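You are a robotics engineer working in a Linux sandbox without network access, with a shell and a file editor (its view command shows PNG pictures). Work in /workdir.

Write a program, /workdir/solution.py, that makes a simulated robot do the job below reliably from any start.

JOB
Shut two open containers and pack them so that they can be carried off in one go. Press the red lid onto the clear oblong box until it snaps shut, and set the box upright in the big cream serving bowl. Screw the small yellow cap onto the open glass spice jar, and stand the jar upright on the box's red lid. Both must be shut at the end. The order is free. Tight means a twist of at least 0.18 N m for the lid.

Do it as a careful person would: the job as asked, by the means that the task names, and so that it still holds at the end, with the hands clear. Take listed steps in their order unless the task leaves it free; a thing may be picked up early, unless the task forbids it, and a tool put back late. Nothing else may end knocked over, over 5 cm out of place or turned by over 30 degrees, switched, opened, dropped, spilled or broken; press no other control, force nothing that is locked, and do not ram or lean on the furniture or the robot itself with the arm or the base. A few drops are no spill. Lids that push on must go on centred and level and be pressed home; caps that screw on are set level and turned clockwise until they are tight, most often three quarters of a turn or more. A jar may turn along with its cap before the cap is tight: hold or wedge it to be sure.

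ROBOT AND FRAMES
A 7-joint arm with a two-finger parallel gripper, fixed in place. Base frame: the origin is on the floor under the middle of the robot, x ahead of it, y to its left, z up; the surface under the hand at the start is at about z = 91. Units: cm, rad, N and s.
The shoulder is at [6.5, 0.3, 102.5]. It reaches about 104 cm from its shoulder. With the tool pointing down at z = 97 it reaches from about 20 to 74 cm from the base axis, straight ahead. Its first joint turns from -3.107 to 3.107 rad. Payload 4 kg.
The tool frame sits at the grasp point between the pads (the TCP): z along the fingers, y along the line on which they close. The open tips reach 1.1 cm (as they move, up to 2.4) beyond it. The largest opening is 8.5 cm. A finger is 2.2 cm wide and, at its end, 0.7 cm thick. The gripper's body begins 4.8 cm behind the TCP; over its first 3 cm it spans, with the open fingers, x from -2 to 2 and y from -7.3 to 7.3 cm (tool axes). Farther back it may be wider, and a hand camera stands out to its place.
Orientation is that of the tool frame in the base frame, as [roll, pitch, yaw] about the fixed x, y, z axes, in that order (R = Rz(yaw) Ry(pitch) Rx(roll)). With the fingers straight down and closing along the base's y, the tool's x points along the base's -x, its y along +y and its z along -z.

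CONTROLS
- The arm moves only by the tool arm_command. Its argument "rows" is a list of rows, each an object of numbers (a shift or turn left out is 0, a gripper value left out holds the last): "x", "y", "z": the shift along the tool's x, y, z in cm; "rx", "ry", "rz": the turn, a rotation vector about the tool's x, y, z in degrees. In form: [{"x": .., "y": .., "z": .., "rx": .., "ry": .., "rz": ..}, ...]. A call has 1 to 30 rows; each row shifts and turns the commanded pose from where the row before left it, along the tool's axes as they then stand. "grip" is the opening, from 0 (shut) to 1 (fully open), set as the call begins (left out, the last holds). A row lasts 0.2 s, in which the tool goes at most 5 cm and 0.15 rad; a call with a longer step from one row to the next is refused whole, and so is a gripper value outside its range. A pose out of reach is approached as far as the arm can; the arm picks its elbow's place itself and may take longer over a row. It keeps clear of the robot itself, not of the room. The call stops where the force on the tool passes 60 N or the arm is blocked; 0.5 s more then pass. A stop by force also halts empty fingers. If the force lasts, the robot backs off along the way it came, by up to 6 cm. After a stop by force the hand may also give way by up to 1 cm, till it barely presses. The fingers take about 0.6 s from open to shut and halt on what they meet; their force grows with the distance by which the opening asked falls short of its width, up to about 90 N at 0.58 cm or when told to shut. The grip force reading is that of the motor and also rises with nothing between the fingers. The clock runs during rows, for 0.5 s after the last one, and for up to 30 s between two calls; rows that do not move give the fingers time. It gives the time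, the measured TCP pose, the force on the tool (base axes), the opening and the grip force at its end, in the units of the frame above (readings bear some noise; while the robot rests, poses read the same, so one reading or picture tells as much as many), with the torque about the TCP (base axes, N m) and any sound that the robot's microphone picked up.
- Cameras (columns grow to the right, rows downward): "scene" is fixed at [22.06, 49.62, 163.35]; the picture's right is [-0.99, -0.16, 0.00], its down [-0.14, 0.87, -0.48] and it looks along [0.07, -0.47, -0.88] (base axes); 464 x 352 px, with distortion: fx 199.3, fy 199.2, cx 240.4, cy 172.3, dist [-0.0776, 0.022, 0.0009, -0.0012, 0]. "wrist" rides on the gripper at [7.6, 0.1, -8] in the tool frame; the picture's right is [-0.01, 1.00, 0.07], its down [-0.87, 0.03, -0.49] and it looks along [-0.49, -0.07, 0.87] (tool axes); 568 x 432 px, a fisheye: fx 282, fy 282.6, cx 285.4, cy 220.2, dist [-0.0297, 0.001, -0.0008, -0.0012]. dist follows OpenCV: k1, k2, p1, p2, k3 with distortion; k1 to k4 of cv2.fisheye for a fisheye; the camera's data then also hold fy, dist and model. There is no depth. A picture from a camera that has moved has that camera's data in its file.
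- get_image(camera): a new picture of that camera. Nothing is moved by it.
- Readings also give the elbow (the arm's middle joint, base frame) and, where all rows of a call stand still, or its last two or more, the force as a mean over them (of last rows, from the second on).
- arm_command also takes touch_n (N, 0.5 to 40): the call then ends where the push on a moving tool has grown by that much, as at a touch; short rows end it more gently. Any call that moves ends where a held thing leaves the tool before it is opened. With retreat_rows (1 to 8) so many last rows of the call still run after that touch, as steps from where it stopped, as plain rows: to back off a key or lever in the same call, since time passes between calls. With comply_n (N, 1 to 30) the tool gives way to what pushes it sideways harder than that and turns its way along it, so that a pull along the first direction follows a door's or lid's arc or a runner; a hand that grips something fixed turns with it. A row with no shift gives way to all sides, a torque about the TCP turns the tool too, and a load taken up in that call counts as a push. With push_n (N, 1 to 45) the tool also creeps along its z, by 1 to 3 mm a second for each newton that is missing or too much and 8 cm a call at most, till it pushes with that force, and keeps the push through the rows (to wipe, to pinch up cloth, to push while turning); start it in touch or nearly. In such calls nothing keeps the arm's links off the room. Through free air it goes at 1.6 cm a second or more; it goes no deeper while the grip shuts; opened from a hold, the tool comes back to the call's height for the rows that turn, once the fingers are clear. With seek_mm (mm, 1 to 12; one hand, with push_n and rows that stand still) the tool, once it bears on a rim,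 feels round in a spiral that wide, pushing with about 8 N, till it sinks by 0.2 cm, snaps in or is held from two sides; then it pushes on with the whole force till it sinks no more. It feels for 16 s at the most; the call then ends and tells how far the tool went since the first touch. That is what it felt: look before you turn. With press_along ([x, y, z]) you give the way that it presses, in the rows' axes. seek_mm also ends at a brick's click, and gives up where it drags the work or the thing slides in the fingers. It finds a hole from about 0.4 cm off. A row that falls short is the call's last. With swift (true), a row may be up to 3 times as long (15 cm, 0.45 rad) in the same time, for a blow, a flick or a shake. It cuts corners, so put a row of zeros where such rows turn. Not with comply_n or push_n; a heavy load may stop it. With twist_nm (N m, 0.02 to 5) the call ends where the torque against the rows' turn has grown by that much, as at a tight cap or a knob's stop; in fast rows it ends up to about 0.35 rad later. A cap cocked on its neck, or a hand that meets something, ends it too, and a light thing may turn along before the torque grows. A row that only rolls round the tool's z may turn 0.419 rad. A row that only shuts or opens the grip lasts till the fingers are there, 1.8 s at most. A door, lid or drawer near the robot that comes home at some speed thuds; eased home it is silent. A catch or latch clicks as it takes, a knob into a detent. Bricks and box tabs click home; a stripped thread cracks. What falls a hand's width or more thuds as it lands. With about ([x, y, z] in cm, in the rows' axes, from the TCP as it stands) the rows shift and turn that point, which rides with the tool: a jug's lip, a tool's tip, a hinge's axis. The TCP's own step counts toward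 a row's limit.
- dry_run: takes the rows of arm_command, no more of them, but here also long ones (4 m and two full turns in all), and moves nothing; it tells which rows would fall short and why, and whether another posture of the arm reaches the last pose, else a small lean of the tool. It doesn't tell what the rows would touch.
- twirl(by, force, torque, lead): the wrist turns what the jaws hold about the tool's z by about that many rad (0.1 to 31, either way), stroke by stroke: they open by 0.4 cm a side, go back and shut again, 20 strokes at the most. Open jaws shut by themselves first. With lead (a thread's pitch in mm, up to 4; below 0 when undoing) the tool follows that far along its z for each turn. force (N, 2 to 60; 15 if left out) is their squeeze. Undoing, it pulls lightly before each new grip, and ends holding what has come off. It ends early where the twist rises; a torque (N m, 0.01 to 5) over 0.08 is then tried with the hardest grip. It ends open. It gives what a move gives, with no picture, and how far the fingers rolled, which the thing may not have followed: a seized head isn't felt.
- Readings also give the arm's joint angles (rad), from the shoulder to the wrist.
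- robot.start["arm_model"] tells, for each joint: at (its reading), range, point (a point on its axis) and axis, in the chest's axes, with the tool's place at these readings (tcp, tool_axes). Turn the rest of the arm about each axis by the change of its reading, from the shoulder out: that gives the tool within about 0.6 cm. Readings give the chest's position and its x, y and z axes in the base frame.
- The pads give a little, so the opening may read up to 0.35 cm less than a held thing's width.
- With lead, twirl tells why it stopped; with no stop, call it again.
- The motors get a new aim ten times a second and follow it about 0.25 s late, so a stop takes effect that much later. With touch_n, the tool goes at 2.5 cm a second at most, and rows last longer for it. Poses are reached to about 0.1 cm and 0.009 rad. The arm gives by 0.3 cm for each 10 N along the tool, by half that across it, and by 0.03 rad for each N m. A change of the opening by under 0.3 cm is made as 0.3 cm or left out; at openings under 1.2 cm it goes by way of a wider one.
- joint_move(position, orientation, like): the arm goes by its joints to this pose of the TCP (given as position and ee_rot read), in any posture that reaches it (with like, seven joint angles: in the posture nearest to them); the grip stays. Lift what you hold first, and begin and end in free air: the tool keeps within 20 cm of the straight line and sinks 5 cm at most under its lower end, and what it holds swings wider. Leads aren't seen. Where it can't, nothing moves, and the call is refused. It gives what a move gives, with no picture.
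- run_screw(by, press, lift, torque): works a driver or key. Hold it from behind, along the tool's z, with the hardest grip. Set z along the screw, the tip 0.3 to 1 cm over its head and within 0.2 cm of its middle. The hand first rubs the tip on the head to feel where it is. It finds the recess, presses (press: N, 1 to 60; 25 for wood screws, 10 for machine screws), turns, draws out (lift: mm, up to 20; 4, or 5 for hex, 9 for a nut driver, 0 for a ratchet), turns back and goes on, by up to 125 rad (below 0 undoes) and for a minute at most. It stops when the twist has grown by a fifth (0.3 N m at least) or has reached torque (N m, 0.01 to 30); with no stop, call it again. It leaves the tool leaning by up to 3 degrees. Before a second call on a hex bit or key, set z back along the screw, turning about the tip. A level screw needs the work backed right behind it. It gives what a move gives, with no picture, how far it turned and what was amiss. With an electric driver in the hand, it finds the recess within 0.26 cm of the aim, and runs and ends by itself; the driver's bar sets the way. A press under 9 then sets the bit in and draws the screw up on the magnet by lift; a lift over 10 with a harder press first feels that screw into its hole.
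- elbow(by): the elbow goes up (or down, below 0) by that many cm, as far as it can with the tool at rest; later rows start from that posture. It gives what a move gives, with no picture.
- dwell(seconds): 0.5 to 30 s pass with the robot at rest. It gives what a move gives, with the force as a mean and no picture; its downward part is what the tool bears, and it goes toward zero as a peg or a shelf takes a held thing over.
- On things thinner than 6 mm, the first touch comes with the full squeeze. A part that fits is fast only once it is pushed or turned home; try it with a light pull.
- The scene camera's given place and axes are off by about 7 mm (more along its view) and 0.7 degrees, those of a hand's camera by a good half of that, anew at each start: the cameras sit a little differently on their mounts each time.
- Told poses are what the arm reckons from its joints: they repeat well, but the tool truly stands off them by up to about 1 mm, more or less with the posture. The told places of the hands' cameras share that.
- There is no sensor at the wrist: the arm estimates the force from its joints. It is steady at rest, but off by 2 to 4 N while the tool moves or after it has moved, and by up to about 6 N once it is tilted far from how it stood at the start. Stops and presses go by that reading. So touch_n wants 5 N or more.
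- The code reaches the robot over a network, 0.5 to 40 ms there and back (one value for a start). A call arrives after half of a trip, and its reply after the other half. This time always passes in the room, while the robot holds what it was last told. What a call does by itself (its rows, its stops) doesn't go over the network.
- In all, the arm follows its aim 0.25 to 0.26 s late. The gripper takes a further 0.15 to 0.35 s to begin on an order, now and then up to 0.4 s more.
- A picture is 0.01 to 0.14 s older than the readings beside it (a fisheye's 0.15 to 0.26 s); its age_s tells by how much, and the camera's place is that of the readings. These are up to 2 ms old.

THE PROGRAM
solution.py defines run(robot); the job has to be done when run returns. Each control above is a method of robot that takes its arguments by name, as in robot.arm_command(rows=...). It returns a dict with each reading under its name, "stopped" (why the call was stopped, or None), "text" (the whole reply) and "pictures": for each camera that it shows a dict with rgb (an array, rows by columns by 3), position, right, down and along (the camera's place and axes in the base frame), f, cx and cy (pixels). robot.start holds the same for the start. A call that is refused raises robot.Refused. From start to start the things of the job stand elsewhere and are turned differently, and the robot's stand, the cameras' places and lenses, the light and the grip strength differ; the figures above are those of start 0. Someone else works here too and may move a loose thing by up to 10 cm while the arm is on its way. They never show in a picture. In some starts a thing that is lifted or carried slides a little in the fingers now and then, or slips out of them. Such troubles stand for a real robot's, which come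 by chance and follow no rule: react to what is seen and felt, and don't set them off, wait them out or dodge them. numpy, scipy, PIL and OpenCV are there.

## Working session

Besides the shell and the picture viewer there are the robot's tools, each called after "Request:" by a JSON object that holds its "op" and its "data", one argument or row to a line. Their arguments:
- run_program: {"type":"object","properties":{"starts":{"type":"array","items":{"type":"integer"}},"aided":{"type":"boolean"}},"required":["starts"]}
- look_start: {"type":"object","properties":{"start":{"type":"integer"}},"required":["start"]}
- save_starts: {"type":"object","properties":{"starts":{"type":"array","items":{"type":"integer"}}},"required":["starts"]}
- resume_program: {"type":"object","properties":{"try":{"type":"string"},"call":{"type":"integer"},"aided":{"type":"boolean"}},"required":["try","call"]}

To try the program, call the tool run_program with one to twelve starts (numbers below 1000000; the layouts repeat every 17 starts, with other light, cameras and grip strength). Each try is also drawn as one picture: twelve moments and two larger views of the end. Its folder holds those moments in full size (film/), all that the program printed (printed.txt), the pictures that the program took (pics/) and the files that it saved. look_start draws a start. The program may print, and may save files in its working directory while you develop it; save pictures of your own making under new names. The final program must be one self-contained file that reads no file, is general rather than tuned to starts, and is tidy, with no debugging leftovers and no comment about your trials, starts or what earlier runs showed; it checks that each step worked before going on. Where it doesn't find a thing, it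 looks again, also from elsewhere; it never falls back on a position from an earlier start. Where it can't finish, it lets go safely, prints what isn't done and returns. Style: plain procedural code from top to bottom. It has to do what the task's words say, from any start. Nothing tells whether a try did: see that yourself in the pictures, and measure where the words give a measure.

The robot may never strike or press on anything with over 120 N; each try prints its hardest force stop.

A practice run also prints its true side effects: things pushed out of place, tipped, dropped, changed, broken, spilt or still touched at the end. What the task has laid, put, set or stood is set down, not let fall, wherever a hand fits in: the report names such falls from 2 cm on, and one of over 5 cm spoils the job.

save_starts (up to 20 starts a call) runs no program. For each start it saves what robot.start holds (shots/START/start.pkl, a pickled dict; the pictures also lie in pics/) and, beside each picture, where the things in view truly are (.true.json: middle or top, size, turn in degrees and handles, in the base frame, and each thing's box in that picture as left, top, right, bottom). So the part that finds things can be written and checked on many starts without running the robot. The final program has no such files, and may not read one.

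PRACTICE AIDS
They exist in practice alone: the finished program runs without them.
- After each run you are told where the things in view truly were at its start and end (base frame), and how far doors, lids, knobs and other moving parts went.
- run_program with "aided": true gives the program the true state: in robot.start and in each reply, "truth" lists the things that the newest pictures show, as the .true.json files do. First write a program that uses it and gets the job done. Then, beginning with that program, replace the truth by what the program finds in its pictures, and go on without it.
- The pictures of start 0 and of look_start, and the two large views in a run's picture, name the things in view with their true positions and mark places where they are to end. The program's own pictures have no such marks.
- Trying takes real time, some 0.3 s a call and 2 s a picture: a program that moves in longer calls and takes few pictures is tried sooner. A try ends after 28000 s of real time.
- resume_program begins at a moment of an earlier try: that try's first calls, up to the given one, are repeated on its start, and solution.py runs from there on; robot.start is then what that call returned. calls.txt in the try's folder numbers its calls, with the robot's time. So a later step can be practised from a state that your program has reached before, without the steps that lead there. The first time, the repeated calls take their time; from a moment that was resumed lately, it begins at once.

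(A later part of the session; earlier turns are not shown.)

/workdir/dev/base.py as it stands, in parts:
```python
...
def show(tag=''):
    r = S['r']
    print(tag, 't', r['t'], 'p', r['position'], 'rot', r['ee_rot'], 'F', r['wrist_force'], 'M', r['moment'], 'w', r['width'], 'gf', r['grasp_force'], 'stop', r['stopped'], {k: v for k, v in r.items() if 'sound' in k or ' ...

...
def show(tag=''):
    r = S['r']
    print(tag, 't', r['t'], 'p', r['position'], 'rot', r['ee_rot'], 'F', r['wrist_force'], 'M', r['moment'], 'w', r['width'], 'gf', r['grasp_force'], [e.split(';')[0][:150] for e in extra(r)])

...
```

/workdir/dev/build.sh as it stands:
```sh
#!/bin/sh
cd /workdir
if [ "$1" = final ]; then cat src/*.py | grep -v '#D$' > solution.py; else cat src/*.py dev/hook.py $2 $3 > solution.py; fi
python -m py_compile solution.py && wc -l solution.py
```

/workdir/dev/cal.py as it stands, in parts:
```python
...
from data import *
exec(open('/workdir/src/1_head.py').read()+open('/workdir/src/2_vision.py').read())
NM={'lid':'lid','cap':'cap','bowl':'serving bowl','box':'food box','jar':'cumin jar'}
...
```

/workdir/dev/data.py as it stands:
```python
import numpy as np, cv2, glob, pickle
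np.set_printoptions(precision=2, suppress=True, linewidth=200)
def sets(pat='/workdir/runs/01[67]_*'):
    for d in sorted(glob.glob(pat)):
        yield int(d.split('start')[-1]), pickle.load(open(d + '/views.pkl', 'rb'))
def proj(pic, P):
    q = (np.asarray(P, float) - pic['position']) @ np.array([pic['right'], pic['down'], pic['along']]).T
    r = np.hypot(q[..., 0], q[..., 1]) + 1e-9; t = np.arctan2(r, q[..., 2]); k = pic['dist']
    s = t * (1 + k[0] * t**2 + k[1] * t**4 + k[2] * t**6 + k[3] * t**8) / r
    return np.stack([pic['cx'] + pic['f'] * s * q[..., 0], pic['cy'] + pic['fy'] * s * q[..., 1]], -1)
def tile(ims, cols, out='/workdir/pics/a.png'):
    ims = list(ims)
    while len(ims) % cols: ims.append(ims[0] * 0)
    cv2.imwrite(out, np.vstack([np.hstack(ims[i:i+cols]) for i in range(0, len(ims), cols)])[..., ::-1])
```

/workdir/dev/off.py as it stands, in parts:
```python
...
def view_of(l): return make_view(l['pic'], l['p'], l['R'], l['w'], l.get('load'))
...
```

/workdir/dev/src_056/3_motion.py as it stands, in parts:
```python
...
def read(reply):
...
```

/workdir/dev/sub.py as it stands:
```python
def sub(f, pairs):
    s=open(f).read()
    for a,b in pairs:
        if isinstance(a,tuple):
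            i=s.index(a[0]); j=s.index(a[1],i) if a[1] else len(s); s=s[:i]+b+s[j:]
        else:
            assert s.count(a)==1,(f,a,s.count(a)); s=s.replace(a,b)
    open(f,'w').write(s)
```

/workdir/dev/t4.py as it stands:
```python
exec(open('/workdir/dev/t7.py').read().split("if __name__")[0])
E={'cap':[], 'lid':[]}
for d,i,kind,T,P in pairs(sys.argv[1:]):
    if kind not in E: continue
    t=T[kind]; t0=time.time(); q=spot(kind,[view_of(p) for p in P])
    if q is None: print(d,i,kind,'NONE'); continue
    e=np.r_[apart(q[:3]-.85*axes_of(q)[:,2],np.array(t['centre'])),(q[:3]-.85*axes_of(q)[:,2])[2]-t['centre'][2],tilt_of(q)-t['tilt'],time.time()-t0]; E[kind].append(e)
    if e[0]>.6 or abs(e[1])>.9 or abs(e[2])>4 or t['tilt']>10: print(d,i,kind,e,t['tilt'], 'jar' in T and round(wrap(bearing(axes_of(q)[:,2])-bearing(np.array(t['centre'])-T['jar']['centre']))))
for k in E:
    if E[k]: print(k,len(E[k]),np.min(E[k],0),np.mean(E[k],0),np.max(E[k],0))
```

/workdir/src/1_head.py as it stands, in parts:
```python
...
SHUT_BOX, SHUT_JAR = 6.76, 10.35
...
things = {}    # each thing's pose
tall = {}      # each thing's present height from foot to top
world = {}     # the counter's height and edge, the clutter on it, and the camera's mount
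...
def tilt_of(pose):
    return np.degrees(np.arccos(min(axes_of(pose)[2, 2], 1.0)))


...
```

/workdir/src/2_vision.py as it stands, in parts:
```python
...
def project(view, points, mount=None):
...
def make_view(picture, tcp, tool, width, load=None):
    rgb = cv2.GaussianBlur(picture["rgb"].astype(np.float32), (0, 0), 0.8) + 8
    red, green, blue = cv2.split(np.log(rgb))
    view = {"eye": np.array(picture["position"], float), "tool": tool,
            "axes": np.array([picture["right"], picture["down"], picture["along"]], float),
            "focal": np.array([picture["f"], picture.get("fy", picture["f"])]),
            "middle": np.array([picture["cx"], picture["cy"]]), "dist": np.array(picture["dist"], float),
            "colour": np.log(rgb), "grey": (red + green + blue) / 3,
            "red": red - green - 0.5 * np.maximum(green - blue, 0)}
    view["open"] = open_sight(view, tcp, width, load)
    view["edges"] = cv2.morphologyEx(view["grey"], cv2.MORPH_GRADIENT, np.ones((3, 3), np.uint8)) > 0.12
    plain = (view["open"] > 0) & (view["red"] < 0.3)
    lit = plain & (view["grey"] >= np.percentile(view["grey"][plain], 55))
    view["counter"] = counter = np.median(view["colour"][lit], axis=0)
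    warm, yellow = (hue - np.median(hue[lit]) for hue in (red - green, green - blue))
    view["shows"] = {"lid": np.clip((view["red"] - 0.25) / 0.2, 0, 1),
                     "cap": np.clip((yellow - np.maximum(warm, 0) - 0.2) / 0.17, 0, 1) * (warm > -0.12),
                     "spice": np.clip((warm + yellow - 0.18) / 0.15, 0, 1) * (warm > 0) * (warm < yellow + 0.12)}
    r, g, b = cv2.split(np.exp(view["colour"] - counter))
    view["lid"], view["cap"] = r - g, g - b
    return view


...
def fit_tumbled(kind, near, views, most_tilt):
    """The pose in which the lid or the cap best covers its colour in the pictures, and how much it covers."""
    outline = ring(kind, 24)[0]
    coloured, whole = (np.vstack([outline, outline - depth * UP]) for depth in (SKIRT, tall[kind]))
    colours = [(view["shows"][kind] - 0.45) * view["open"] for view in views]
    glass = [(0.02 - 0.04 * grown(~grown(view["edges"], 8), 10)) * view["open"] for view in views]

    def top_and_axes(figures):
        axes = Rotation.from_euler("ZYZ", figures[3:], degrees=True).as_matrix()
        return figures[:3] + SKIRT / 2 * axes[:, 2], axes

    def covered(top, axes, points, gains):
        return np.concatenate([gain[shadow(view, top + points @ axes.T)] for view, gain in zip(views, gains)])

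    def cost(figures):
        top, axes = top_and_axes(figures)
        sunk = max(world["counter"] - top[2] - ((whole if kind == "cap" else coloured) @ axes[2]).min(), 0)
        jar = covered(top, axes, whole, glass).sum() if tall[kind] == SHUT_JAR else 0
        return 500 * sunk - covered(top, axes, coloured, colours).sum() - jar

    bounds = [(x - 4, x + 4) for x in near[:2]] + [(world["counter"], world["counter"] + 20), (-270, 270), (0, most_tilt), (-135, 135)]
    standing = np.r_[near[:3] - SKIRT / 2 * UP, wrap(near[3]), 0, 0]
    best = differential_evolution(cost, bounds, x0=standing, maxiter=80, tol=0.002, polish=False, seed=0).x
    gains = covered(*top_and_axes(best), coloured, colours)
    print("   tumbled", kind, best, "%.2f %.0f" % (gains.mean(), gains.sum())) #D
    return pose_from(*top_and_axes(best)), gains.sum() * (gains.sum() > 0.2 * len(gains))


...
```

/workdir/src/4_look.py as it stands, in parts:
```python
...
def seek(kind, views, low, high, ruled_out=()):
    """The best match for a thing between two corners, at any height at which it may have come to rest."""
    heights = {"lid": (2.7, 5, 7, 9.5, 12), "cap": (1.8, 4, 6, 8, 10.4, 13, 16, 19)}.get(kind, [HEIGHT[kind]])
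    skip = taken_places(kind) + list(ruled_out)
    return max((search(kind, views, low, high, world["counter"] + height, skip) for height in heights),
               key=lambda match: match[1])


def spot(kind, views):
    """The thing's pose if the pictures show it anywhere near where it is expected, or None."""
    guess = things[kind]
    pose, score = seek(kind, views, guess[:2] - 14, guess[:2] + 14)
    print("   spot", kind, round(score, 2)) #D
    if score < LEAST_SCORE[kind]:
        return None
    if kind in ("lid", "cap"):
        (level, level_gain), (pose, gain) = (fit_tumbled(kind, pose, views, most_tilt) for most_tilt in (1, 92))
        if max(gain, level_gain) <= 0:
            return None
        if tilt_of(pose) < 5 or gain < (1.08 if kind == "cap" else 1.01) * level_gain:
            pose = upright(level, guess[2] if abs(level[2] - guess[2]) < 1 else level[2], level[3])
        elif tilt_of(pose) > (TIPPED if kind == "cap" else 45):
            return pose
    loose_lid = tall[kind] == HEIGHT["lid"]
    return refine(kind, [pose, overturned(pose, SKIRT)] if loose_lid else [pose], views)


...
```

View /workdir/runs/057_start28/film.png

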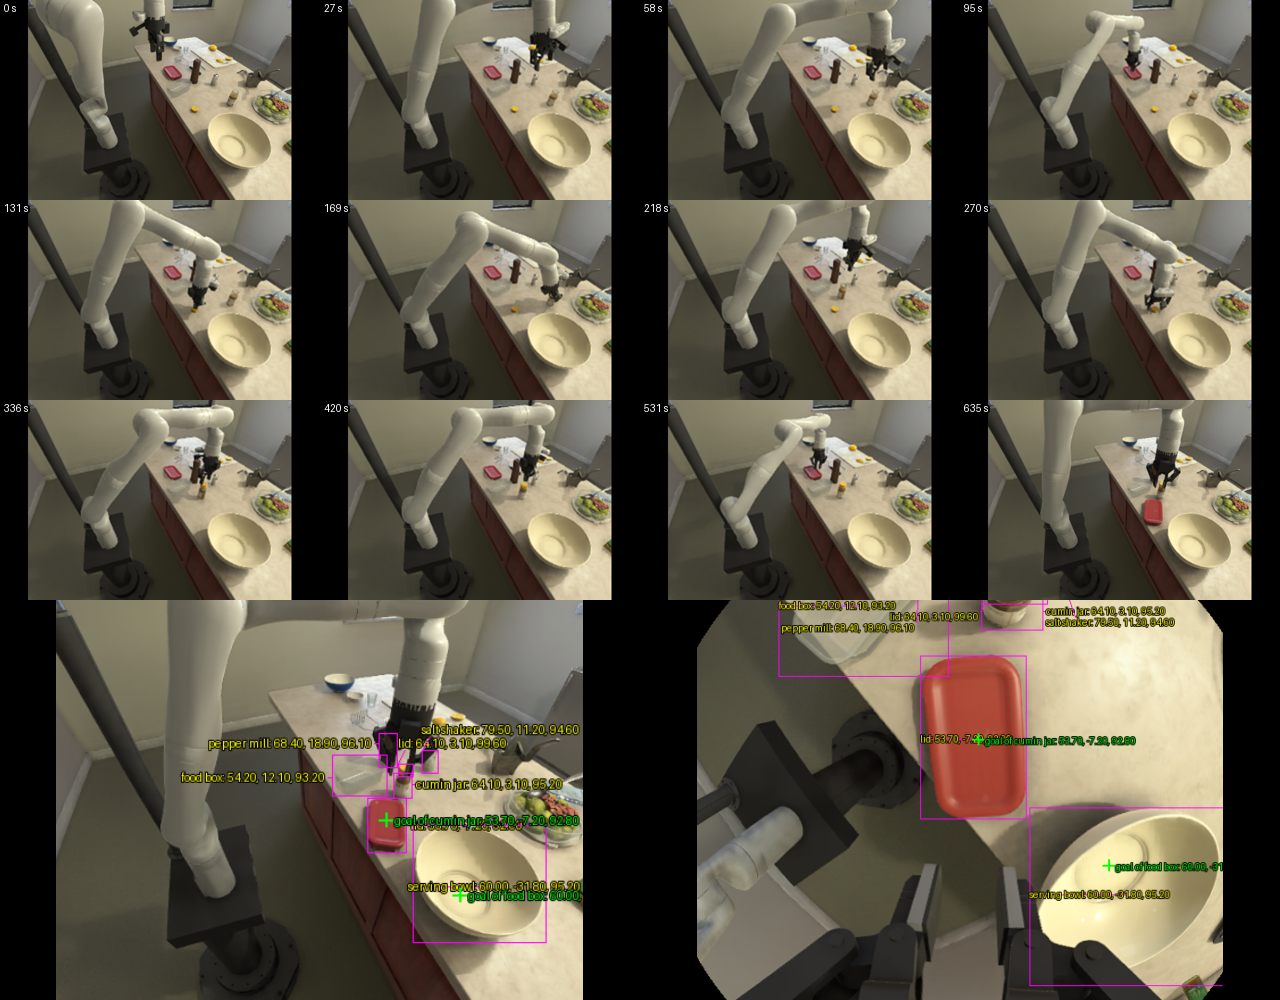

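```bash
cd /workdir; grep -v "choose\|tumbled\|spot" runs/057_start28/log.txt | cut -c1-220; grep -n "tumbled cap\|spot cap\|CHECK\|TROUBLE\|refine.*cap" runs/056_start31/log.txt | tail -24 | cut -c1-200
```

```text
   !! t 549.1 ['taken']
 #2 refine share 0.95 lid [68.04 32.97 91.69] err [-0.06  0.14 -3.21 -0.23] [177.45   7.88  -0.1    0.1 ] tilt 170
CHECK tilted lid [68.04 32.97 91.69] 172 {'name': 'lid', 'centre': [67.9, 32.9, 92.5], 'size': [17.0, 9.8, 1.7], 'yaw': -84.0, 'tilt': 170, 'foot_top_z': [90.0, 94.9]}
 #4 refine share 0.98 lid [68.09 32.96 91.36] err [ 0.04 -0.19 -3.54  0.1 ] [177.53  -8.83   0.     0.08] tilt 170
CHECK tilted lid [68.09 32.96 91.36] 171 {'name': 'lid', 'centre': [67.9, 32.9, 92.5], 'size': [17.0, 9.8, 1.7], 'yaw': -84.0, 'tilt': 170, 'foot_top_z': [90.0, 94.9]}
   gripped lid 0.36 0.36 76.8
   SLID lid [0.04 0.01 0.24] tilt 141 t 597.6 w 0.36
  down t 610.6 [ 53.   -14.71   5.18] F [-0.9, 2.0, -2.0] Mz -0.04 w 0.36 q7 22 [-0.79  0.01] ('lid', [59.5, -8.8, 95.2], 59.0, 77) stopped in row 16: the force on the tool chan
   MOVED lid [59.2, -8.6, 95.1] 60.0 -> [53.8, -7.2, 92.5] 62.0 4 t 613.9 tcp [ 47.98 -11.66  99.98]
  released t 613.9 [ 47.98 -11.66   9.74] F [-0.4, 0.2, -1.8] Mz 0.02 w 2.48 q7 43 [-0.79 -0.  ] ('lid', [53.8, -7.2, 92.5], 62.0, 4) 
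 #6 refine share 1.00 lid [53.77 -7.22 92.62] err [ 0.01 -0.07 -0.28  0.02] [-0.12  0.47  0.07  0.05] tilt 0
 #8 refine share 1.00 lid [53.79 -7.3  92.76] err [-0.05 -0.13 -0.14 -0.04] [ 0.83 -0.02  0.04  0.03] tilt 0
62:   spot cap 0.96
63:   tumbled cap [ 57.94 -24.87 100.86  95.27   0.03 -60.23] 0.47 1746
64:   tumbled cap [ 57.95 -24.86 100.88 188.94   0.35 -30.82] 0.47 1745
65: #36 refine share 0.91 cap [ 57.95 -24.88 101.69] err [-0.03  0.04 -0.01 -0.  ] [ 0.    0.   -0.04  0.01] tilt 0
70: #39 refine share 1.00 cap [ 57.88 -24.93 101.71] err [-0.05 -0.16  0.01 -0.  ] [ 0.    0.   -0.02 -0.04] tilt 0
74:CHECK twist 0.55 stopped in row 27: the torque grew 
116:   spot cap 0.95
117:   tumbled cap [  58.    -24.89  100.87 -133.28    0.03   96.07] 0.46 1721
118:   tumbled cap [ 58.   -24.91 100.87  64.06   0.11 -86.86] 0.46 1719
119: #57 refine share 0.86 cap [ 57.99 -24.89 101.71] err [-0.09 -0.06  0.01  0.  ] [ 0.    0.   -0.01 -0.05] tilt 0
121: #58 refine share 0.91 cap [ 57.9  -24.96 101.71] err [-0.16 -0.13  0.01 -0.  ] [ 0.    0.   -0.04 -0.03] tilt 0
127:   spot cap 0.68
128:   tumbled cap [ 48.81 -49.09 108.76 133.51   0.99 -17.38] 0.21 656
129:   tumbled cap [ 48.82 -49.07 108.8   26.94  56.07 -71.47] 0.27 728
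130:CHECK tilted cap [ 49.44 -48.75 109.27] 56 {'name': 'lid', 'centre': [48.9, -48.8, 109.6], 'size': [3.9, 3.9, 1.8], 'yaw': 35.0, 'tilt': 1, 'foot_top_z': [108.7, 110.6]}
131:TROUBLE stow_jar the jar does not stand on the lid
133:   spot cap 0.59
134:   tumbled cap [  49.1   -49.55  107.23 -118.08    0.56 -103.8 ] 0.12 388
135:   tumbled cap [ 49.03 -49.34 107.96  36.13  55.96 -45.99] 0.19 527
136:TROUBLE lost sight of cap {'name': 'lid', 'centre': [48.9, -48.8, 109.6], 'size': [3.9, 3.9, 1.8], 'yaw': 35.0, 'tilt': 1, 'foot_top_z': [108.7, 110.6]}
137:   spot cap 0.83
138:   tumbled cap [ 48.79 -48.99 108.95 135.45   0.9   30.54] 0.34 1131
139:   tumbled cap [  48.83  -49.01  108.85 -225.98    6.68  -45.98] 0.35 1145
140: #75 refine share 0.95 cap [ 48.72 -48.84 110.36] err [ 0.17  0.08 -0.24 -0.  ] [0.   0.   0.   0.04] tilt 1
```

```bash
cd /workdir && cat > dev/t9.py <<'E'
exec(open('/workdir/dev/off.py').read())
rows=[]
for run,idx in (('056_start31',(56,60,61,62,63,75)),):
    L=pickle.load(open('runs/%s/views.pkl'%run,'rb'))
    for i in idx:
        l=L[i-1]; world.update(mount=l['mount'],counter=l['counter']); v=view_of(l)
        u,w=project(v,np.array(l['truth']['cap']['centre'])).astype(int)
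        a=l['pic']['rgb']; m=(np.dstack([v['shows']['cap']]*3)*255).astype(np.uint8)
        c=lambda im: cv2.resize(im[w-40:w+40,u-40:u+40],(200,200),interpolation=cv2.INTER_NEAREST)
        rows.append(np.vstack([cv2.resize(a,(200,152)),c(a),c(m)]))
        print(i,np.exp(v['counter']),a[w-4:w+4,u-4:u+4].mean((0,1)))
cv2.imwrite('dev/show.png',np.hstack(rows)[...,::-1])
E
python dev/t9.py
```

```text
56 [220.14 194.48 157.35] [239.14 183.47  62.19]
60 [205.65 181.2  145.56] [238.   183.75  68.56]
61 [221.83 196.24 158.36] [248.66 206.23 117.19]
62 [204.06 180.09 144.84] [232.89 208.12 146.8 ]
63 [185.02 163.04 131.03] [221.58 173.42  72.41]
75 [234.62 207.67 167.91] [254.44 220.45 122.59]
```

View /workdir/dev/show.png

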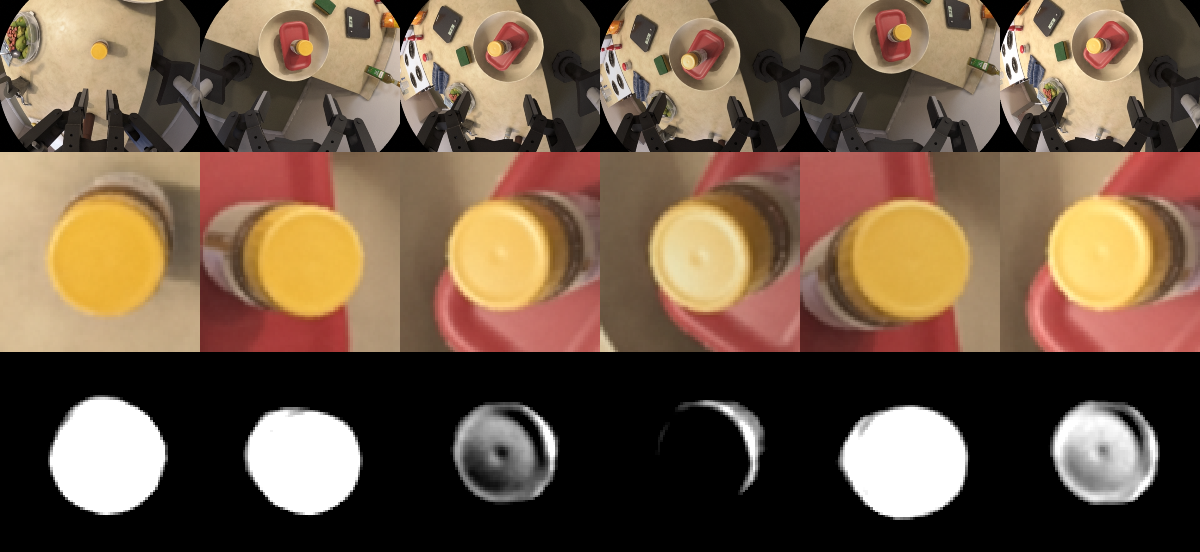

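```bash
cd /workdir && python - <<'E'
import sys; sys.path.insert(0,'dev')
from sub import sub
sub('src/2_vision.py',[('''    colours = [(view["shows"][kind] - 0.45) * view["open"] for view in views]
''','''    colours = [np.maximum(view["shows"][kind] - 0.45, view["glare"] - 1.0) * view["open"] for view in views]
'''),
('''    warm, yellow = (hue''','''    view["glare"] = view["grey"] > counter.mean() + 0.08 - 0.6 * np.maximum(green - blue - counter[1] + counter[2], 0)
    warm, yellow = (hue'''),
])
s=open('src/2_vision.py').read()
a='''    view["glare"] = view["grey"] > counter.mean() + 0.08 - 0.6 * np.maximum(green - blue - counter[1] + counter[2], 0)
'''
s=s.replace(a,'')
s=s.replace('''    view["shows"] = {''','''    view["glare"] = (green > counter[1]) & (yellow > 0.06)
    view["shows"] = {''')
open('src/2_vision.py','w').write(s)
E
cat > dev/t9.py <<'E'
exec(open('/workdir/dev/off.py').read())
L=pickle.load(open('runs/056_start31/views.pkl','rb'))
for idx in ((60,61),(62,63),(62,60),(74,75),(61,62)):
    l=L[idx[0]-1]; world.update(mount=l['mount'],counter=l['counter']); things.update(L[59]['things']); tall.update(l['tall'])
    V=[view_of(L[i-1]) for i in idx]; g=things['cap']
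    p,s=seek('cap',V,g[:2]-14,g[:2]+14)
    print(idx,s,[(q[:3],round(tilt_of(q)),round(gain)) for q,gain in (fit_tumbled('cap',p,V,m) for m in (1,92))],spot('cap',V))
E
python dev/t9.py > dev/a.txt & python dev/t4.py '056_start2[1259]' '055_start16' '053*' '054*' > dev/b.txt; wait; cat dev/a.txt dev/b.txt
```

```text
(60, 61) 0.6774046421051025 [(array([ 48.84, -48.94, 110.04]), 1, 816), (array([ 48.74, -48.87, 110.  ]), 7, 831)] [ 48.64 -48.72 110.9  117.52   0.     0.     0.01  -0.06]
(62, 63) 0.5892964601516724 [(array([ 48.88, -49.06, 109.69]), 1, 783), (array([ 49.43, -48.73, 109.12]), 52, 860)] [ 49.43 -48.73 109.12 -44.55 -51.34   9.9    0.     0.  ]
(62, 60) 0.5796982049942017 [(array([ 48.82, -48.94, 110.02]), 0, 0), (array([ 49.39, -48.73, 109.25]), 56, 751)] [ 49.39 -48.73 109.25 103.79  51.78  25.23   0.     0.  ]
(74, 75) 0.8208160996437073 [(array([ 48.81, -48.95, 109.93]), 1, 1175), (array([ 48.75, -48.86, 109.95]), 8, 1196)] [  48.74  -48.7   110.9  -121.47    0.      0.      0.01   -0.12]
(61, 62) 0.30666810274124146 [(array([ 52.25, -49.57, 101.77]), 0, 0), (array([ 50.64, -49.38, 105.69]), 52, 0)] None
/053_start6 2 cap [ 0.3   0.19 -2.36  7.18] 90 -11
/053_start6 4 cap [ 0.19  0.07 -1.38  7.58] 90 -8
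/054_start6 2 cap [ 0.2   0.3  -2.65  7.42] 90 -6
/054_start6 4 cap [ 0.16  0.02 -1.17  7.69] 90 -6
cap 35 [ 0.01 -0.05 -2.65  1.55] [ 0.1   0.1  -0.39  3.33] [0.3  0.3  0.   7.69]
lid 21 [ 0.01 -0.17 -0.65  2.48] [0.04 0.12 0.22 2.89] [0.1  0.65 0.67 3.37]
```

```bash
cd /workdir && python - <<'E'
import sys; sys.path.insert(0,'dev')
from sub import sub
sub('src/2_vision.py',[("0.2 * len(gains))","0.2 * np.count_nonzero(gains))")])
sub('src/4_look.py',[('''        if tilt_of(pose) < 5 or gain < (1.08 if kind == "cap" else 1.01) * level_gain:
''','''        jar_stands = tall[kind] == SHUT_JAR and tilt_of(guess) < 5 and np.linalg.norm(level[:3] - guess[:3]) < 1.2
        if jar_stands or tilt_of(pose) < 5 or gain < (1.08 if kind == "cap" else 1.01) * level_gain:
''')])
E
python dev/t9.py; dev/build.sh dev
```

```text
(60, 61) 0.6774046421051025 [(array([ 48.84, -48.94, 110.04]), 1, 816), (array([ 48.74, -48.87, 110.  ]), 7, 831)] [ 48.64 -48.72 110.9  117.52   0.     0.     0.01  -0.06]
(62, 63) 0.5892964601516724 [(array([ 48.88, -49.06, 109.69]), 1, 783), (array([ 49.43, -48.73, 109.12]), 52, 860)] [ 49.43 -48.73 109.12 -44.55 -51.34   9.9    0.     0.  ]
(62, 60) 0.5796982049942017 [(array([ 48.82, -48.94, 110.02]), 0, 671), (array([ 49.39, -48.73, 109.25]), 56, 751)] [ 48.52 -48.75 110.9   95.89   0.     0.    -0.     0.09]
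(74, 75) 0.8208160996437073 [(array([ 48.81, -48.95, 109.93]), 1, 1175), (array([ 48.75, -48.86, 109.95]), 8, 1196)] [  48.74  -48.7   110.9  -121.47    0.      0.      0.01   -0.12]
(61, 62) 0.30666810274124146 [(array([ 52.25, -49.57, 101.77]), 0, 0), (array([ 50.64, -49.38, 105.69]), 52, 0)] None
1568 solution.py
```

Request:
{"op": "run_program", "data": {
  "starts": [21,27,32,33,34,35,37,38],
  "aided": true
}}

```text
start 21: the program ran to its end; ended at 713 s after 323 calls; force stops 0; side effects: none; picture: runs/058_start21/film.png
truly, at the start (base frame, cm): food box middle [60.2, -2.5, 93.8], turned 91.0 degrees; cumin jar middle [70.2, -5.9, 95.8], turned 1.0 degrees; lid middle [42.8, 30.0, 92.6], turned -102.0 degrees; lid middle [50.8, -14.2, 91.7], turned -104.0 degrees; pepper mill head middle [66.2, 19.3, 105.1], turned to 0.0 degrees (shut 0.0, open 360.0); pepper mill middle [66.2, 19.3, 96.7], turned -122.0 degrees; salt shaker middle [72.0, 10.1, 95.2], turned -100.0 degrees
truly, at the end (base frame, cm): food box middle [47.5, -40.3, 96.2], turned 134.0 degrees; cumin jar middle [47.5, -40.3, 104.6], turned 143.0 degrees; lid middle [47.5, -40.3, 99.2], turned -46.0 degrees; lid middle [47.6, -40.4, 109.1], turned 24.0 degrees; serving bowl middle [47.5, -40.4, 95.8], turned 175.0 degrees
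truly, parts that move: pepper mill head turns from 0 (shut) to 360 (open) degrees: 0 at the start, 0 to 0 on the way, 0 at the end; citrus press lever turns from 143 (shut) to 0 (open) degrees: -0 at the start, -0 to -0 on the way, -0 at the end
   MOVED box [60.2, -2.5, 93.8] 91.0 -> [52.2, -1.8, 93.8] 91.0 0 t 131.4 tcp [ 67.72  -3.   113.25]
CHECK False box truly moved
CHECK twist 0.55 stopped in row 15: the torque grew 
Done.
end t 713.0 pictures 67 cpu 61

start 27: the program ran to its end; ended at 643 s after 293 calls; force stops 0; side effects: none; picture: runs/058_start27/film.png
truly, at the start (base frame, cm): food box middle [64.8, -10.9, 93.6], turned 175.0 degrees; serving bowl top [58.4, -37.2, 91.4], turned -97.0 degrees; cumin jar middle [50.2, -4.4, 95.6], turned 64.0 degrees; lid middle [53.7, 17.7, 92.4], turned -64.0 degrees; lid middle [48.6, -18.3, 91.5], turned -56.0 degrees; serving bowl middle [58.4, -37.2, 95.6], turned -97.0 degrees
truly, at the end (base frame, cm): food box middle [58.2, -37.2, 96.0], turned -165.0 degrees; cumin jar middle [58.3, -37.3, 104.4], turned -129.0 degrees; lid middle [58.3, -37.2, 99.0], turned 15.0 degrees; lid middle [58.4, -37.4, 108.9], turned 155.0 degrees; serving bowl middle [58.3, -37.2, 95.6], turned -97.0 degrees; pepper mill head middle [65.3, 7.3, 104.9], turned to 0.0 degrees (shut 0.0, open 360.0); pepper mill middle [65.3, 7.3, 96.6], turned -73.0 degrees
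truly, parts that move: pepper mill head turns from 0 (shut) to 360 (open) degrees: 0 at the start, 0 to 0 on the way, 0 at the end; citrus press lever turns from 143 (shut) to 0 (open) degrees: -0 at the start, -0 to -0 on the way, -0 at the end
CHECK twist 0.55 stopped in row 4: the torque grew  
Done.
end t 642.6 pictures 60 cpu 54

start 32: the program ran to its end; ended at 729 s after 334 calls; force stops 0; side effects: none; picture: runs/058_start32/film.png
truly, at the start (base frame, cm): food box middle [51.1, 8.8, 93.9], turned -161.0 degrees; serving bowl top [53.2, -31.2, 91.7], turned 71.0 degrees; cumin jar middle [79.6, -5.7, 95.9], turned 114.0 degrees; lid middle [49.9, 34.0, 92.7], turned -47.0 degrees; pepper mill head middle [64.8, 20.5, 105.2], turned to 0.0 degrees (shut 0.0, open 360.0); pepper mill middle [64.8, 20.5, 96.8], turned -122.0 degrees; salt shaker middle [68.6, 10.9, 95.3], turned -84.0 degrees; lid middle [50.5, -12.6, 91.8], turned -116.0 degrees; potato masher middle [74.5, 33.4, 93.9], turned 101.0 degrees
truly, at the end (base frame, cm): food box middle [53.2, -31.3, 96.4], turned 151.0 degrees; serving bowl top [53.2, -31.4, 91.7], turned 70.0 degrees; cumin jar middle [53.3, -31.4, 104.7], turned -85.0 degrees; lid middle [53.2, -31.3, 99.3], turned 151.0 degrees; lid middle [53.3, -31.5, 109.2], turned 147.0 degrees; serving bowl middle [53.2, -31.4, 95.9], turned 70.0 degrees
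truly, parts that move: pepper mill head turns from 0 (shut) to 360 (open) degrees: 0 at the start, 0 to 0 on the way, 0 at the end; citrus press lever turns from 143 (shut) to 0 (open) degrees: -0 at the start, -0 to -0 on the way, -0 at the end
CHECK hidden cap
CHECK twist 0.55 stopped in row 15: the torque grew 
   SLID lid [-0.81 -0.85  6.9 ] tilt 0 t 512.0 w 0.99
TROUBLE shut_box stopped in row 4: the held thing left the tool; the commanded pose is now the measured one
Done.
end t 728.8 pictures 68 cpu 64

start 33: the program ran to its end; ended at 978 s after 474 calls; force stops 0; side effects: none; picture: runs/058_start33/film.png
truly, at the start (base frame, cm): food box middle [72.0, 3.9, 93.9], turned 149.0 degrees; serving bowl top [50.4, -24.5, 91.7], turned -77.0 degrees; cumin jar middle [71.7, -23.2, 95.9], turned -83.0 degrees; lid middle [52.9, 27.9, 92.8], turned -42.0 degrees; serving bowl middle [50.4, -24.5, 95.9], turned -77.0 degrees
truly, at the end (base frame, cm): food box middle [50.1, -24.5, 96.4], turned -30.0 degrees; cumin jar middle [50.1, -24.3, 104.7], turned -81.0 degrees; lid middle [50.2, -24.5, 99.3], turned 150.0 degrees; lid middle [50.2, -24.3, 109.2], turned -110.0 degrees; serving bowl middle [50.3, -24.4, 95.9], turned -77.0 degrees
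truly, parts that move: pepper mill head turns from 0 (shut) to 360 (open) degrees: 0 at the start, 0 to 0 on the way, 0 at the end; kitchen scale tare button slides from 0 (shut) to 2 (open) mm: -0 at the start, -0 to -0 on the way, -0 at the end; citrus press lever turns from 143 (shut) to 0 (open) degrees: -0 at the start, -0 to -0 on the way, -0 at the end
  CHECK cap touch t 265.6 [ 62.08 -10.17  12.59] F [0.6, 1.5, 1.9] Mz -0.01 w 3.89 q7 15 [ 0.01 -0.  ] ('jar', [62.1, -10.1, 95.9], -23.0, 0) ('cap', [62.1, -10.2, 101.8]
  CHECK cap touch t 278.0 [ 62.05 -10.09  11.43] F [1.4, 0.7, 0.5] Mz 0.02 w 3.89 q7 15 [ 0. -0.] ('jar', [62.1, -10.1, 95.9], -23.0, 0) ('cap', [62.1, -10.1, 100.7], -14
CHECK False cap truly unmoved
TROUBLE tighten the cap has moved
CHECK twist 0.55 stopped in row 6: the torque grew  
   SLID lid [-0.01  0.01 -0.32] tilt 5 t 651.9 w 1.19
TROUBLE shut_box the lid lies askew on the box
CHECK tilted lid [56.14  6.99 97.76] 11 {'name': 'lid', 'centre': [56.2, 7.2, 97.5], 'size': [17.0, 9.8, 1.7], 'yaw': -9.0, 'tilt': 10, 'foot_top_z': [95.8, 99.1]}
TROUBLE shut_box the lid slipped out of the fingers
CHECK tilted lid [56.15  6.78 97.81] 11 {'name': 'lid', 'centre': [56.2, 7.0, 97.5], 'size': [17.0, 9.8, 1.7], 'yaw': -8.0, 'tilt': 10, 'foot_top_z': [95.8, 99.1]}
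TROUBLE shut_box the lid slipped out of the fingers
CHECK tilted lid [56.23  7.02 97.8 ] 11 {'name': 'lid', 'centre': [56.3, 7.2, 97.5], 'size': [17.0, 9.8, 1.7], 'yaw': -8.0, 'tilt': 9, 'foot_top_z': [95.9, 99.1]}
TROUBLE shut_box the lid slipped out of the fingers
CHECK tilted lid [56.15  6.48 97.84] 11 {'name': 'lid', 'centre': [56.2, 6.7, 97.5], 'size': [17.0, 9.8, 1.7], 'yaw': -8.0, 'tilt': 10, 'foot_top_z': [95.8, 99.1]}
   SLID cap [ 0.2  -0.01  0.11] tilt 1 t 957.1 w 4.23
Done.
end t 978.5 pictures 85 cpu 82

start 34: the program ran to its end; ended at 1158 s after 480 calls; force stops 0; side effects: none; picture: runs/058_start34/film.png
truly, at the start (base frame, cm): food box middle [70.9, 6.1, 94.0], turned -81.0 degrees; serving bowl top [57.6, -26.8, 91.8], turned 74.0 degrees; cumin jar middle [50.4, 13.0, 96.0], turned -9.0 degrees; lid middle [49.5, 41.2, 92.8], turned -108.0 degrees; lid middle [47.0, -0.4, 91.9], turned -37.0 degrees; pepper mill head middle [64.9, 25.2, 105.3], turned to 0.0 degrees (shut 0.0, open 360.0); serving bowl middle [57.6, -26.8, 96.0], turned 74.0 degrees; salt shaker middle [68.6, 18.7, 95.4], turned -56.0 degrees; pepper mill middle [64.9, 25.2, 96.9], turned -47.0 degrees
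truly, at the end (base frame, cm): food box middle [57.3, -26.8, 96.5], turned 151.0 degrees; cumin jar middle [57.4, -26.9, 104.8], turned -144.0 degrees; lid middle [57.4, -26.8, 99.4], turned 151.0 degrees; lid middle [57.5, -26.9, 109.3], turned -96.0 degrees; serving bowl middle [57.5, -26.8, 96.0], turned 74.0 degrees
truly, parts that move: pepper mill head turns from 0 (shut) to 360 (open) degrees: 0 at the start, 0 to 0 on the way, 0 at the end; kitchen scale tare button slides from 0 (shut) to 2 (open) mm: -0 at the start, -0 to -0 on the way, -0 at the end; citrus press lever turns from 143 (shut) to 0 (open) degrees: -0 at the start, -0 to -0 on the way, -0 at the end
CHECK twist 0.55 stopped in row 11: the torque grew 
   SLID lid [-1.04 -1.41  9.86] tilt 116 t 587.6 w 1.08
TROUBLE shut_box stopped in row 28: the held thing left the tool; the commanded pose is now the measured one
CHECK tilted lid [44.18 21.87 91.59] 177 {'name': 'lid', 'centre': [47.3, 16.9, 96.4], 'size': [17.0, 9.8, 1.7], 'yaw': -126.0, 'tilt': 116, 'foot_top_z': [91.1, 101.7]}
CHECK tilted lid [44.13 21.95 91.17] 180 {'name': 'lid', 'centre': [47.3, 16.9, 96.4], 'size': [17.0, 9.8, 1.7], 'yaw': -126.0, 'tilt': 116, 'foot_top_z': [91.1, 101.7]}
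   MOVED lid [47.3, 16.9, 96.4] -126.0 -> [44.1, 21.9, 91.8] -130.0 180 t 633.9 tcp [38.12 16.   94.25]
   SLID cap [ 1.81 -0.04 19.26] tilt 90 t 835.3 w 3.96
TROUBLE stow_jar stopped in row 5: the held thing left the tool; the commanded pose is now the measured one
   SLID cap [-0.16  2.6   0.03] tilt 90 t 836.8 w 3.96
CHECK tilted cap [61.72  7.64 95.28] 76 {'name': 'lid', 'centre': [61.2, 7.4, 93.1], 'size': [3.9, 3.9, 1.8], 'yaw': -85.0, 'tilt': 90, 'foot_top_z': [90.5, 95.8]}
CHECK tilted cap [61.97  7.44 93.44] 89 {'name': 'lid', 'centre': [61.2, 7.4, 93.1], 'size': [3.9, 3.9, 1.8], 'yaw': -85.0, 'tilt': 90, 'foot_top_z': [90.5, 95.8]}
CHECK tilted cap [61.96  7.44 93.42] 88 {'name': 'lid', 'centre': [61.2, 7.4, 93.1], 'size': [3.9, 3.9, 1.8], 'yaw': -85.0, 'tilt': 90, 'foot_top_z': [90.5, 95.8]}
   SLID cap [-10.4   -2.78  -8.54] tilt 90 t 909.6 w 3.75
TROUBLE stow_jar the cap slipped out of the fingers
CHECK tilted cap [62.37 11.1  93.39] 88 {'name': 'lid', 'centre': [61.6, 11.2, 93.1], 'size': [3.9, 3.9, 1.8], 'yaw': -90.0, 'tilt': 90, 'foot_top_z': [90.9, 95.4]}
CHECK tilted cap [62.47 11.15 93.74] 85 {'name': 'lid', 'centre': [61.6, 11.2, 93.1], 'size': [3.9, 3.9, 1.8], 'yaw': -90.0, 'tilt': 90, 'foot_top_z': [90.9, 95.4]}
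CHECK tilted cap [62.46 11.1  93.92] 85 {'name': 'lid', 'centre': [61.6, 11.2, 93.1], 'size': [3.9, 3.9, 1.8], 'yaw': -90.0, 'tilt': 90, 'foot_top_z': [90.9, 95.4]}
TROUBLE stow_jar stopped in row 5: the held thing left the tool; the commanded pose is now the measured one
   SLID cap [-0.12  3.6  -0.23] tilt 90 t 979.9 w 3.91
CHECK tilted cap [61.77  4.29 93.49] 89 {'name': 'lid', 'centre': [61.0, 4.4, 93.1], 'size': [3.9, 3.9, 1.8], 'yaw': 87.0, 'tilt': 90, 'foot_top_z': [91.1, 95.1]}
CHECK tilted cap [61.86  4.3  93.06] 90 {'name': 'lid', 'centre': [61.0, 4.4, 93.1], 'size': [3.9, 3.9, 1.8], 'yaw': 87.0, 'tilt': 90, 'foot_top_z': [91.1, 95.1]}
end t 1157.6 pictures 104 cpu 160

start 35: the program ran to its end; ended at 720 s after 318 calls; force stops 0; side effects: none; picture: runs/058_start35/film.png
truly, at the start (base frame, cm): food box middle [46.9, -0.8, 93.9], turned -48.0 degrees; serving bowl top [48.7, -35.9, 91.6], turned 86.0 degrees; cumin jar middle [72.9, -30.3, 95.8], turned 149.0 degrees; lid middle [48.8, 18.6, 92.7], turned -56.0 degrees; salt shaker middle [64.8, 4.8, 95.2], turned -116.0 degrees; pepper mill head middle [74.0, 10.7, 105.2], turned to 0.0 degrees (shut 0.0, open 360.0); pepper mill middle [74.0, 10.7, 96.8], turned -69.0 degrees; lid middle [45.5, -17.3, 91.7], turned -106.0 degrees; potato masher middle [79.0, 31.4, 93.8], turned 72.0 degrees
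truly, at the end (base frame, cm): food box middle [49.0, -36.3, 96.3], turned -48.0 degrees; cumin jar middle [49.4, -36.1, 104.6], turned -39.0 degrees; lid middle [49.1, -36.3, 99.2], turned -48.0 degrees; lid middle [49.6, -36.1, 109.1], turned -174.0 degrees; serving bowl middle [49.2, -36.3, 95.8], turned 82.0 degrees
truly, parts that move: pepper mill head turns from 0 (shut) to 360 (open) degrees: 0 at the start, 0 to 0 on the way, 0 at the end; citrus press lever turns from 143 (shut) to 0 (open) degrees: -0 at the start, -0 to -0 on the way, -0 at the end
CHECK hidden cap
CHECK twist 0.55 no stop 
CHECK twist 0.48 no stop 
CHECK twist 0.42 stopped in row 5: the torque grew  
Done.
end t 719.6 pictures 63 cpu 60

start 37: the program ran to its end; ended at 667 s after 306 calls; force stops 0; side effects: none; picture: runs/058_start37/film.png
truly, at the start (base frame, cm): food box middle [49.3, 12.6, 94.7], turned 85.0 degrees; serving bowl top [54.2, -21.2, 92.5], turned 88.0 degrees; cumin jar middle [70.7, 9.2, 96.7], turned 56.0 degrees; lid middle [49.5, 34.3, 93.5], turned -120.0 degrees; pepper mill head middle [64.7, 22.6, 106.0], turned to 0.0 degrees (shut 0.0, open 360.0); pepper mill middle [64.7, 22.6, 97.6], turned -32.0 degrees; lid middle [49.8, -3.1, 92.6], turned -42.0 degrees; salt shaker middle [72.7, 17.5, 96.1], turned -38.0 degrees; potato masher middle [68.0, 44.8, 94.7], turned 119.0 degrees
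truly, at the end (base frame, cm): food box middle [54.1, -21.2, 97.2], turned -14.0 degrees; cumin jar middle [54.4, -21.3, 105.5], turned 165.0 degrees; lid middle [54.1, -21.2, 100.1], turned 166.0 degrees; lid middle [54.5, -21.4, 110.0], turned -142.0 degrees; serving bowl middle [54.2, -21.2, 96.7], turned 88.0 degrees
truly, parts that move: pepper mill head turns from 0 (shut) to 360 (open) degrees: 0 at the start, 0 to 0 on the way, 0 at the end; kitchen scale tare button slides from 0 (shut) to 2 (open) mm: -0 at the start, -0 to -0 on the way, -0 at the end; citrus press lever turns from 143 (shut) to 0 (open) degrees: -0 at the start, -0 to -0 on the way, -0 at the end
CHECK hidden cap
CHECK twist 0.55 stopped in row 4: the torque grew  
   SLID cap [-0.39  0.04  0.33] tilt 2 t 638.8 w 4.15
Done.
end t 666.8 pictures 62 cpu 54

start 38: the program ran to its end; ended at 746 s after 339 calls; force stops 0; side effects: none; picture: runs/058_start38/film.png
truly, at the start (base frame, cm): food box middle [60.2, -2.5, 93.8], turned 91.0 degrees; serving bowl top [47.6, -40.4, 91.6], turned 175.0 degrees; cumin jar middle [70.2, -5.9, 95.8], turned 1.0 degrees; lid middle [42.8, 30.0, 92.6], turned -102.0 degrees; pepper mill head middle [66.2, 19.3, 105.1], turned to 0.0 degrees (shut 0.0, open 360.0); pepper mill middle [66.2, 19.3, 96.7], turned -122.0 degrees
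truly, at the end (base frame, cm): food box middle [47.4, -40.3, 96.2], turned 134.0 degrees; cumin jar middle [47.6, -40.4, 104.6], turned 90.0 degrees; lid middle [47.5, -40.3, 99.1], turned 134.0 degrees; lid middle [47.7, -40.5, 109.0], turned -134.0 degrees; serving bowl middle [47.6, -40.4, 95.8], turned 175.0 degrees
truly, parts that move: pepper mill head turns from 0 (shut) to 360 (open) degrees: 0 at the start, 0 to 0 on the way, 0 at the end; citrus press lever turns from 143 (shut) to 0 (open) degrees: -0 at the start, -0 to -0 on the way, -0 at the end
  CHECK cap touch t 256.2 [ 62.28 -16.18  12.62] F [0.7, 0.4, 3.3] Mz -0.19 w 3.91 q7 15 [-0.01 -0.  ] ('jar', [62.0, -16.2, 95.8], -75.0, 0) ('cap', [62.3, -16.3, 101.7]
  CHECK cap touch t 260.7 [ 62.15 -16.04  12.58] F [-0.3, 1.3, 2.3] Mz -0.15 w 3.91 q7 15 [-0.  0.] ('jar', [62.1, -16.2, 95.8], -75.0, 0) ('cap', [62.2, -16.1, 101.7], -
  CHECK cap touch t 268.3 [ 62.01 -16.05  11.47] F [0.2, 1.0, 2.4] Mz -0.2 w 3.91 q7 15 [-0. -0.] ('jar', [62.1, -16.1, 95.8], -75.0, 0) ('cap', [62.0, -16.1, 100.5], -28
CHECK twist 0.55 no stop 
CHECK twist 0.48 stopped in row 3: the torque grew  
   SLID cap [0.2  0.   0.14] tilt 2 t 723.7 w 4.14
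Done.
end t 745.6 pictures 66 cpu 57
```

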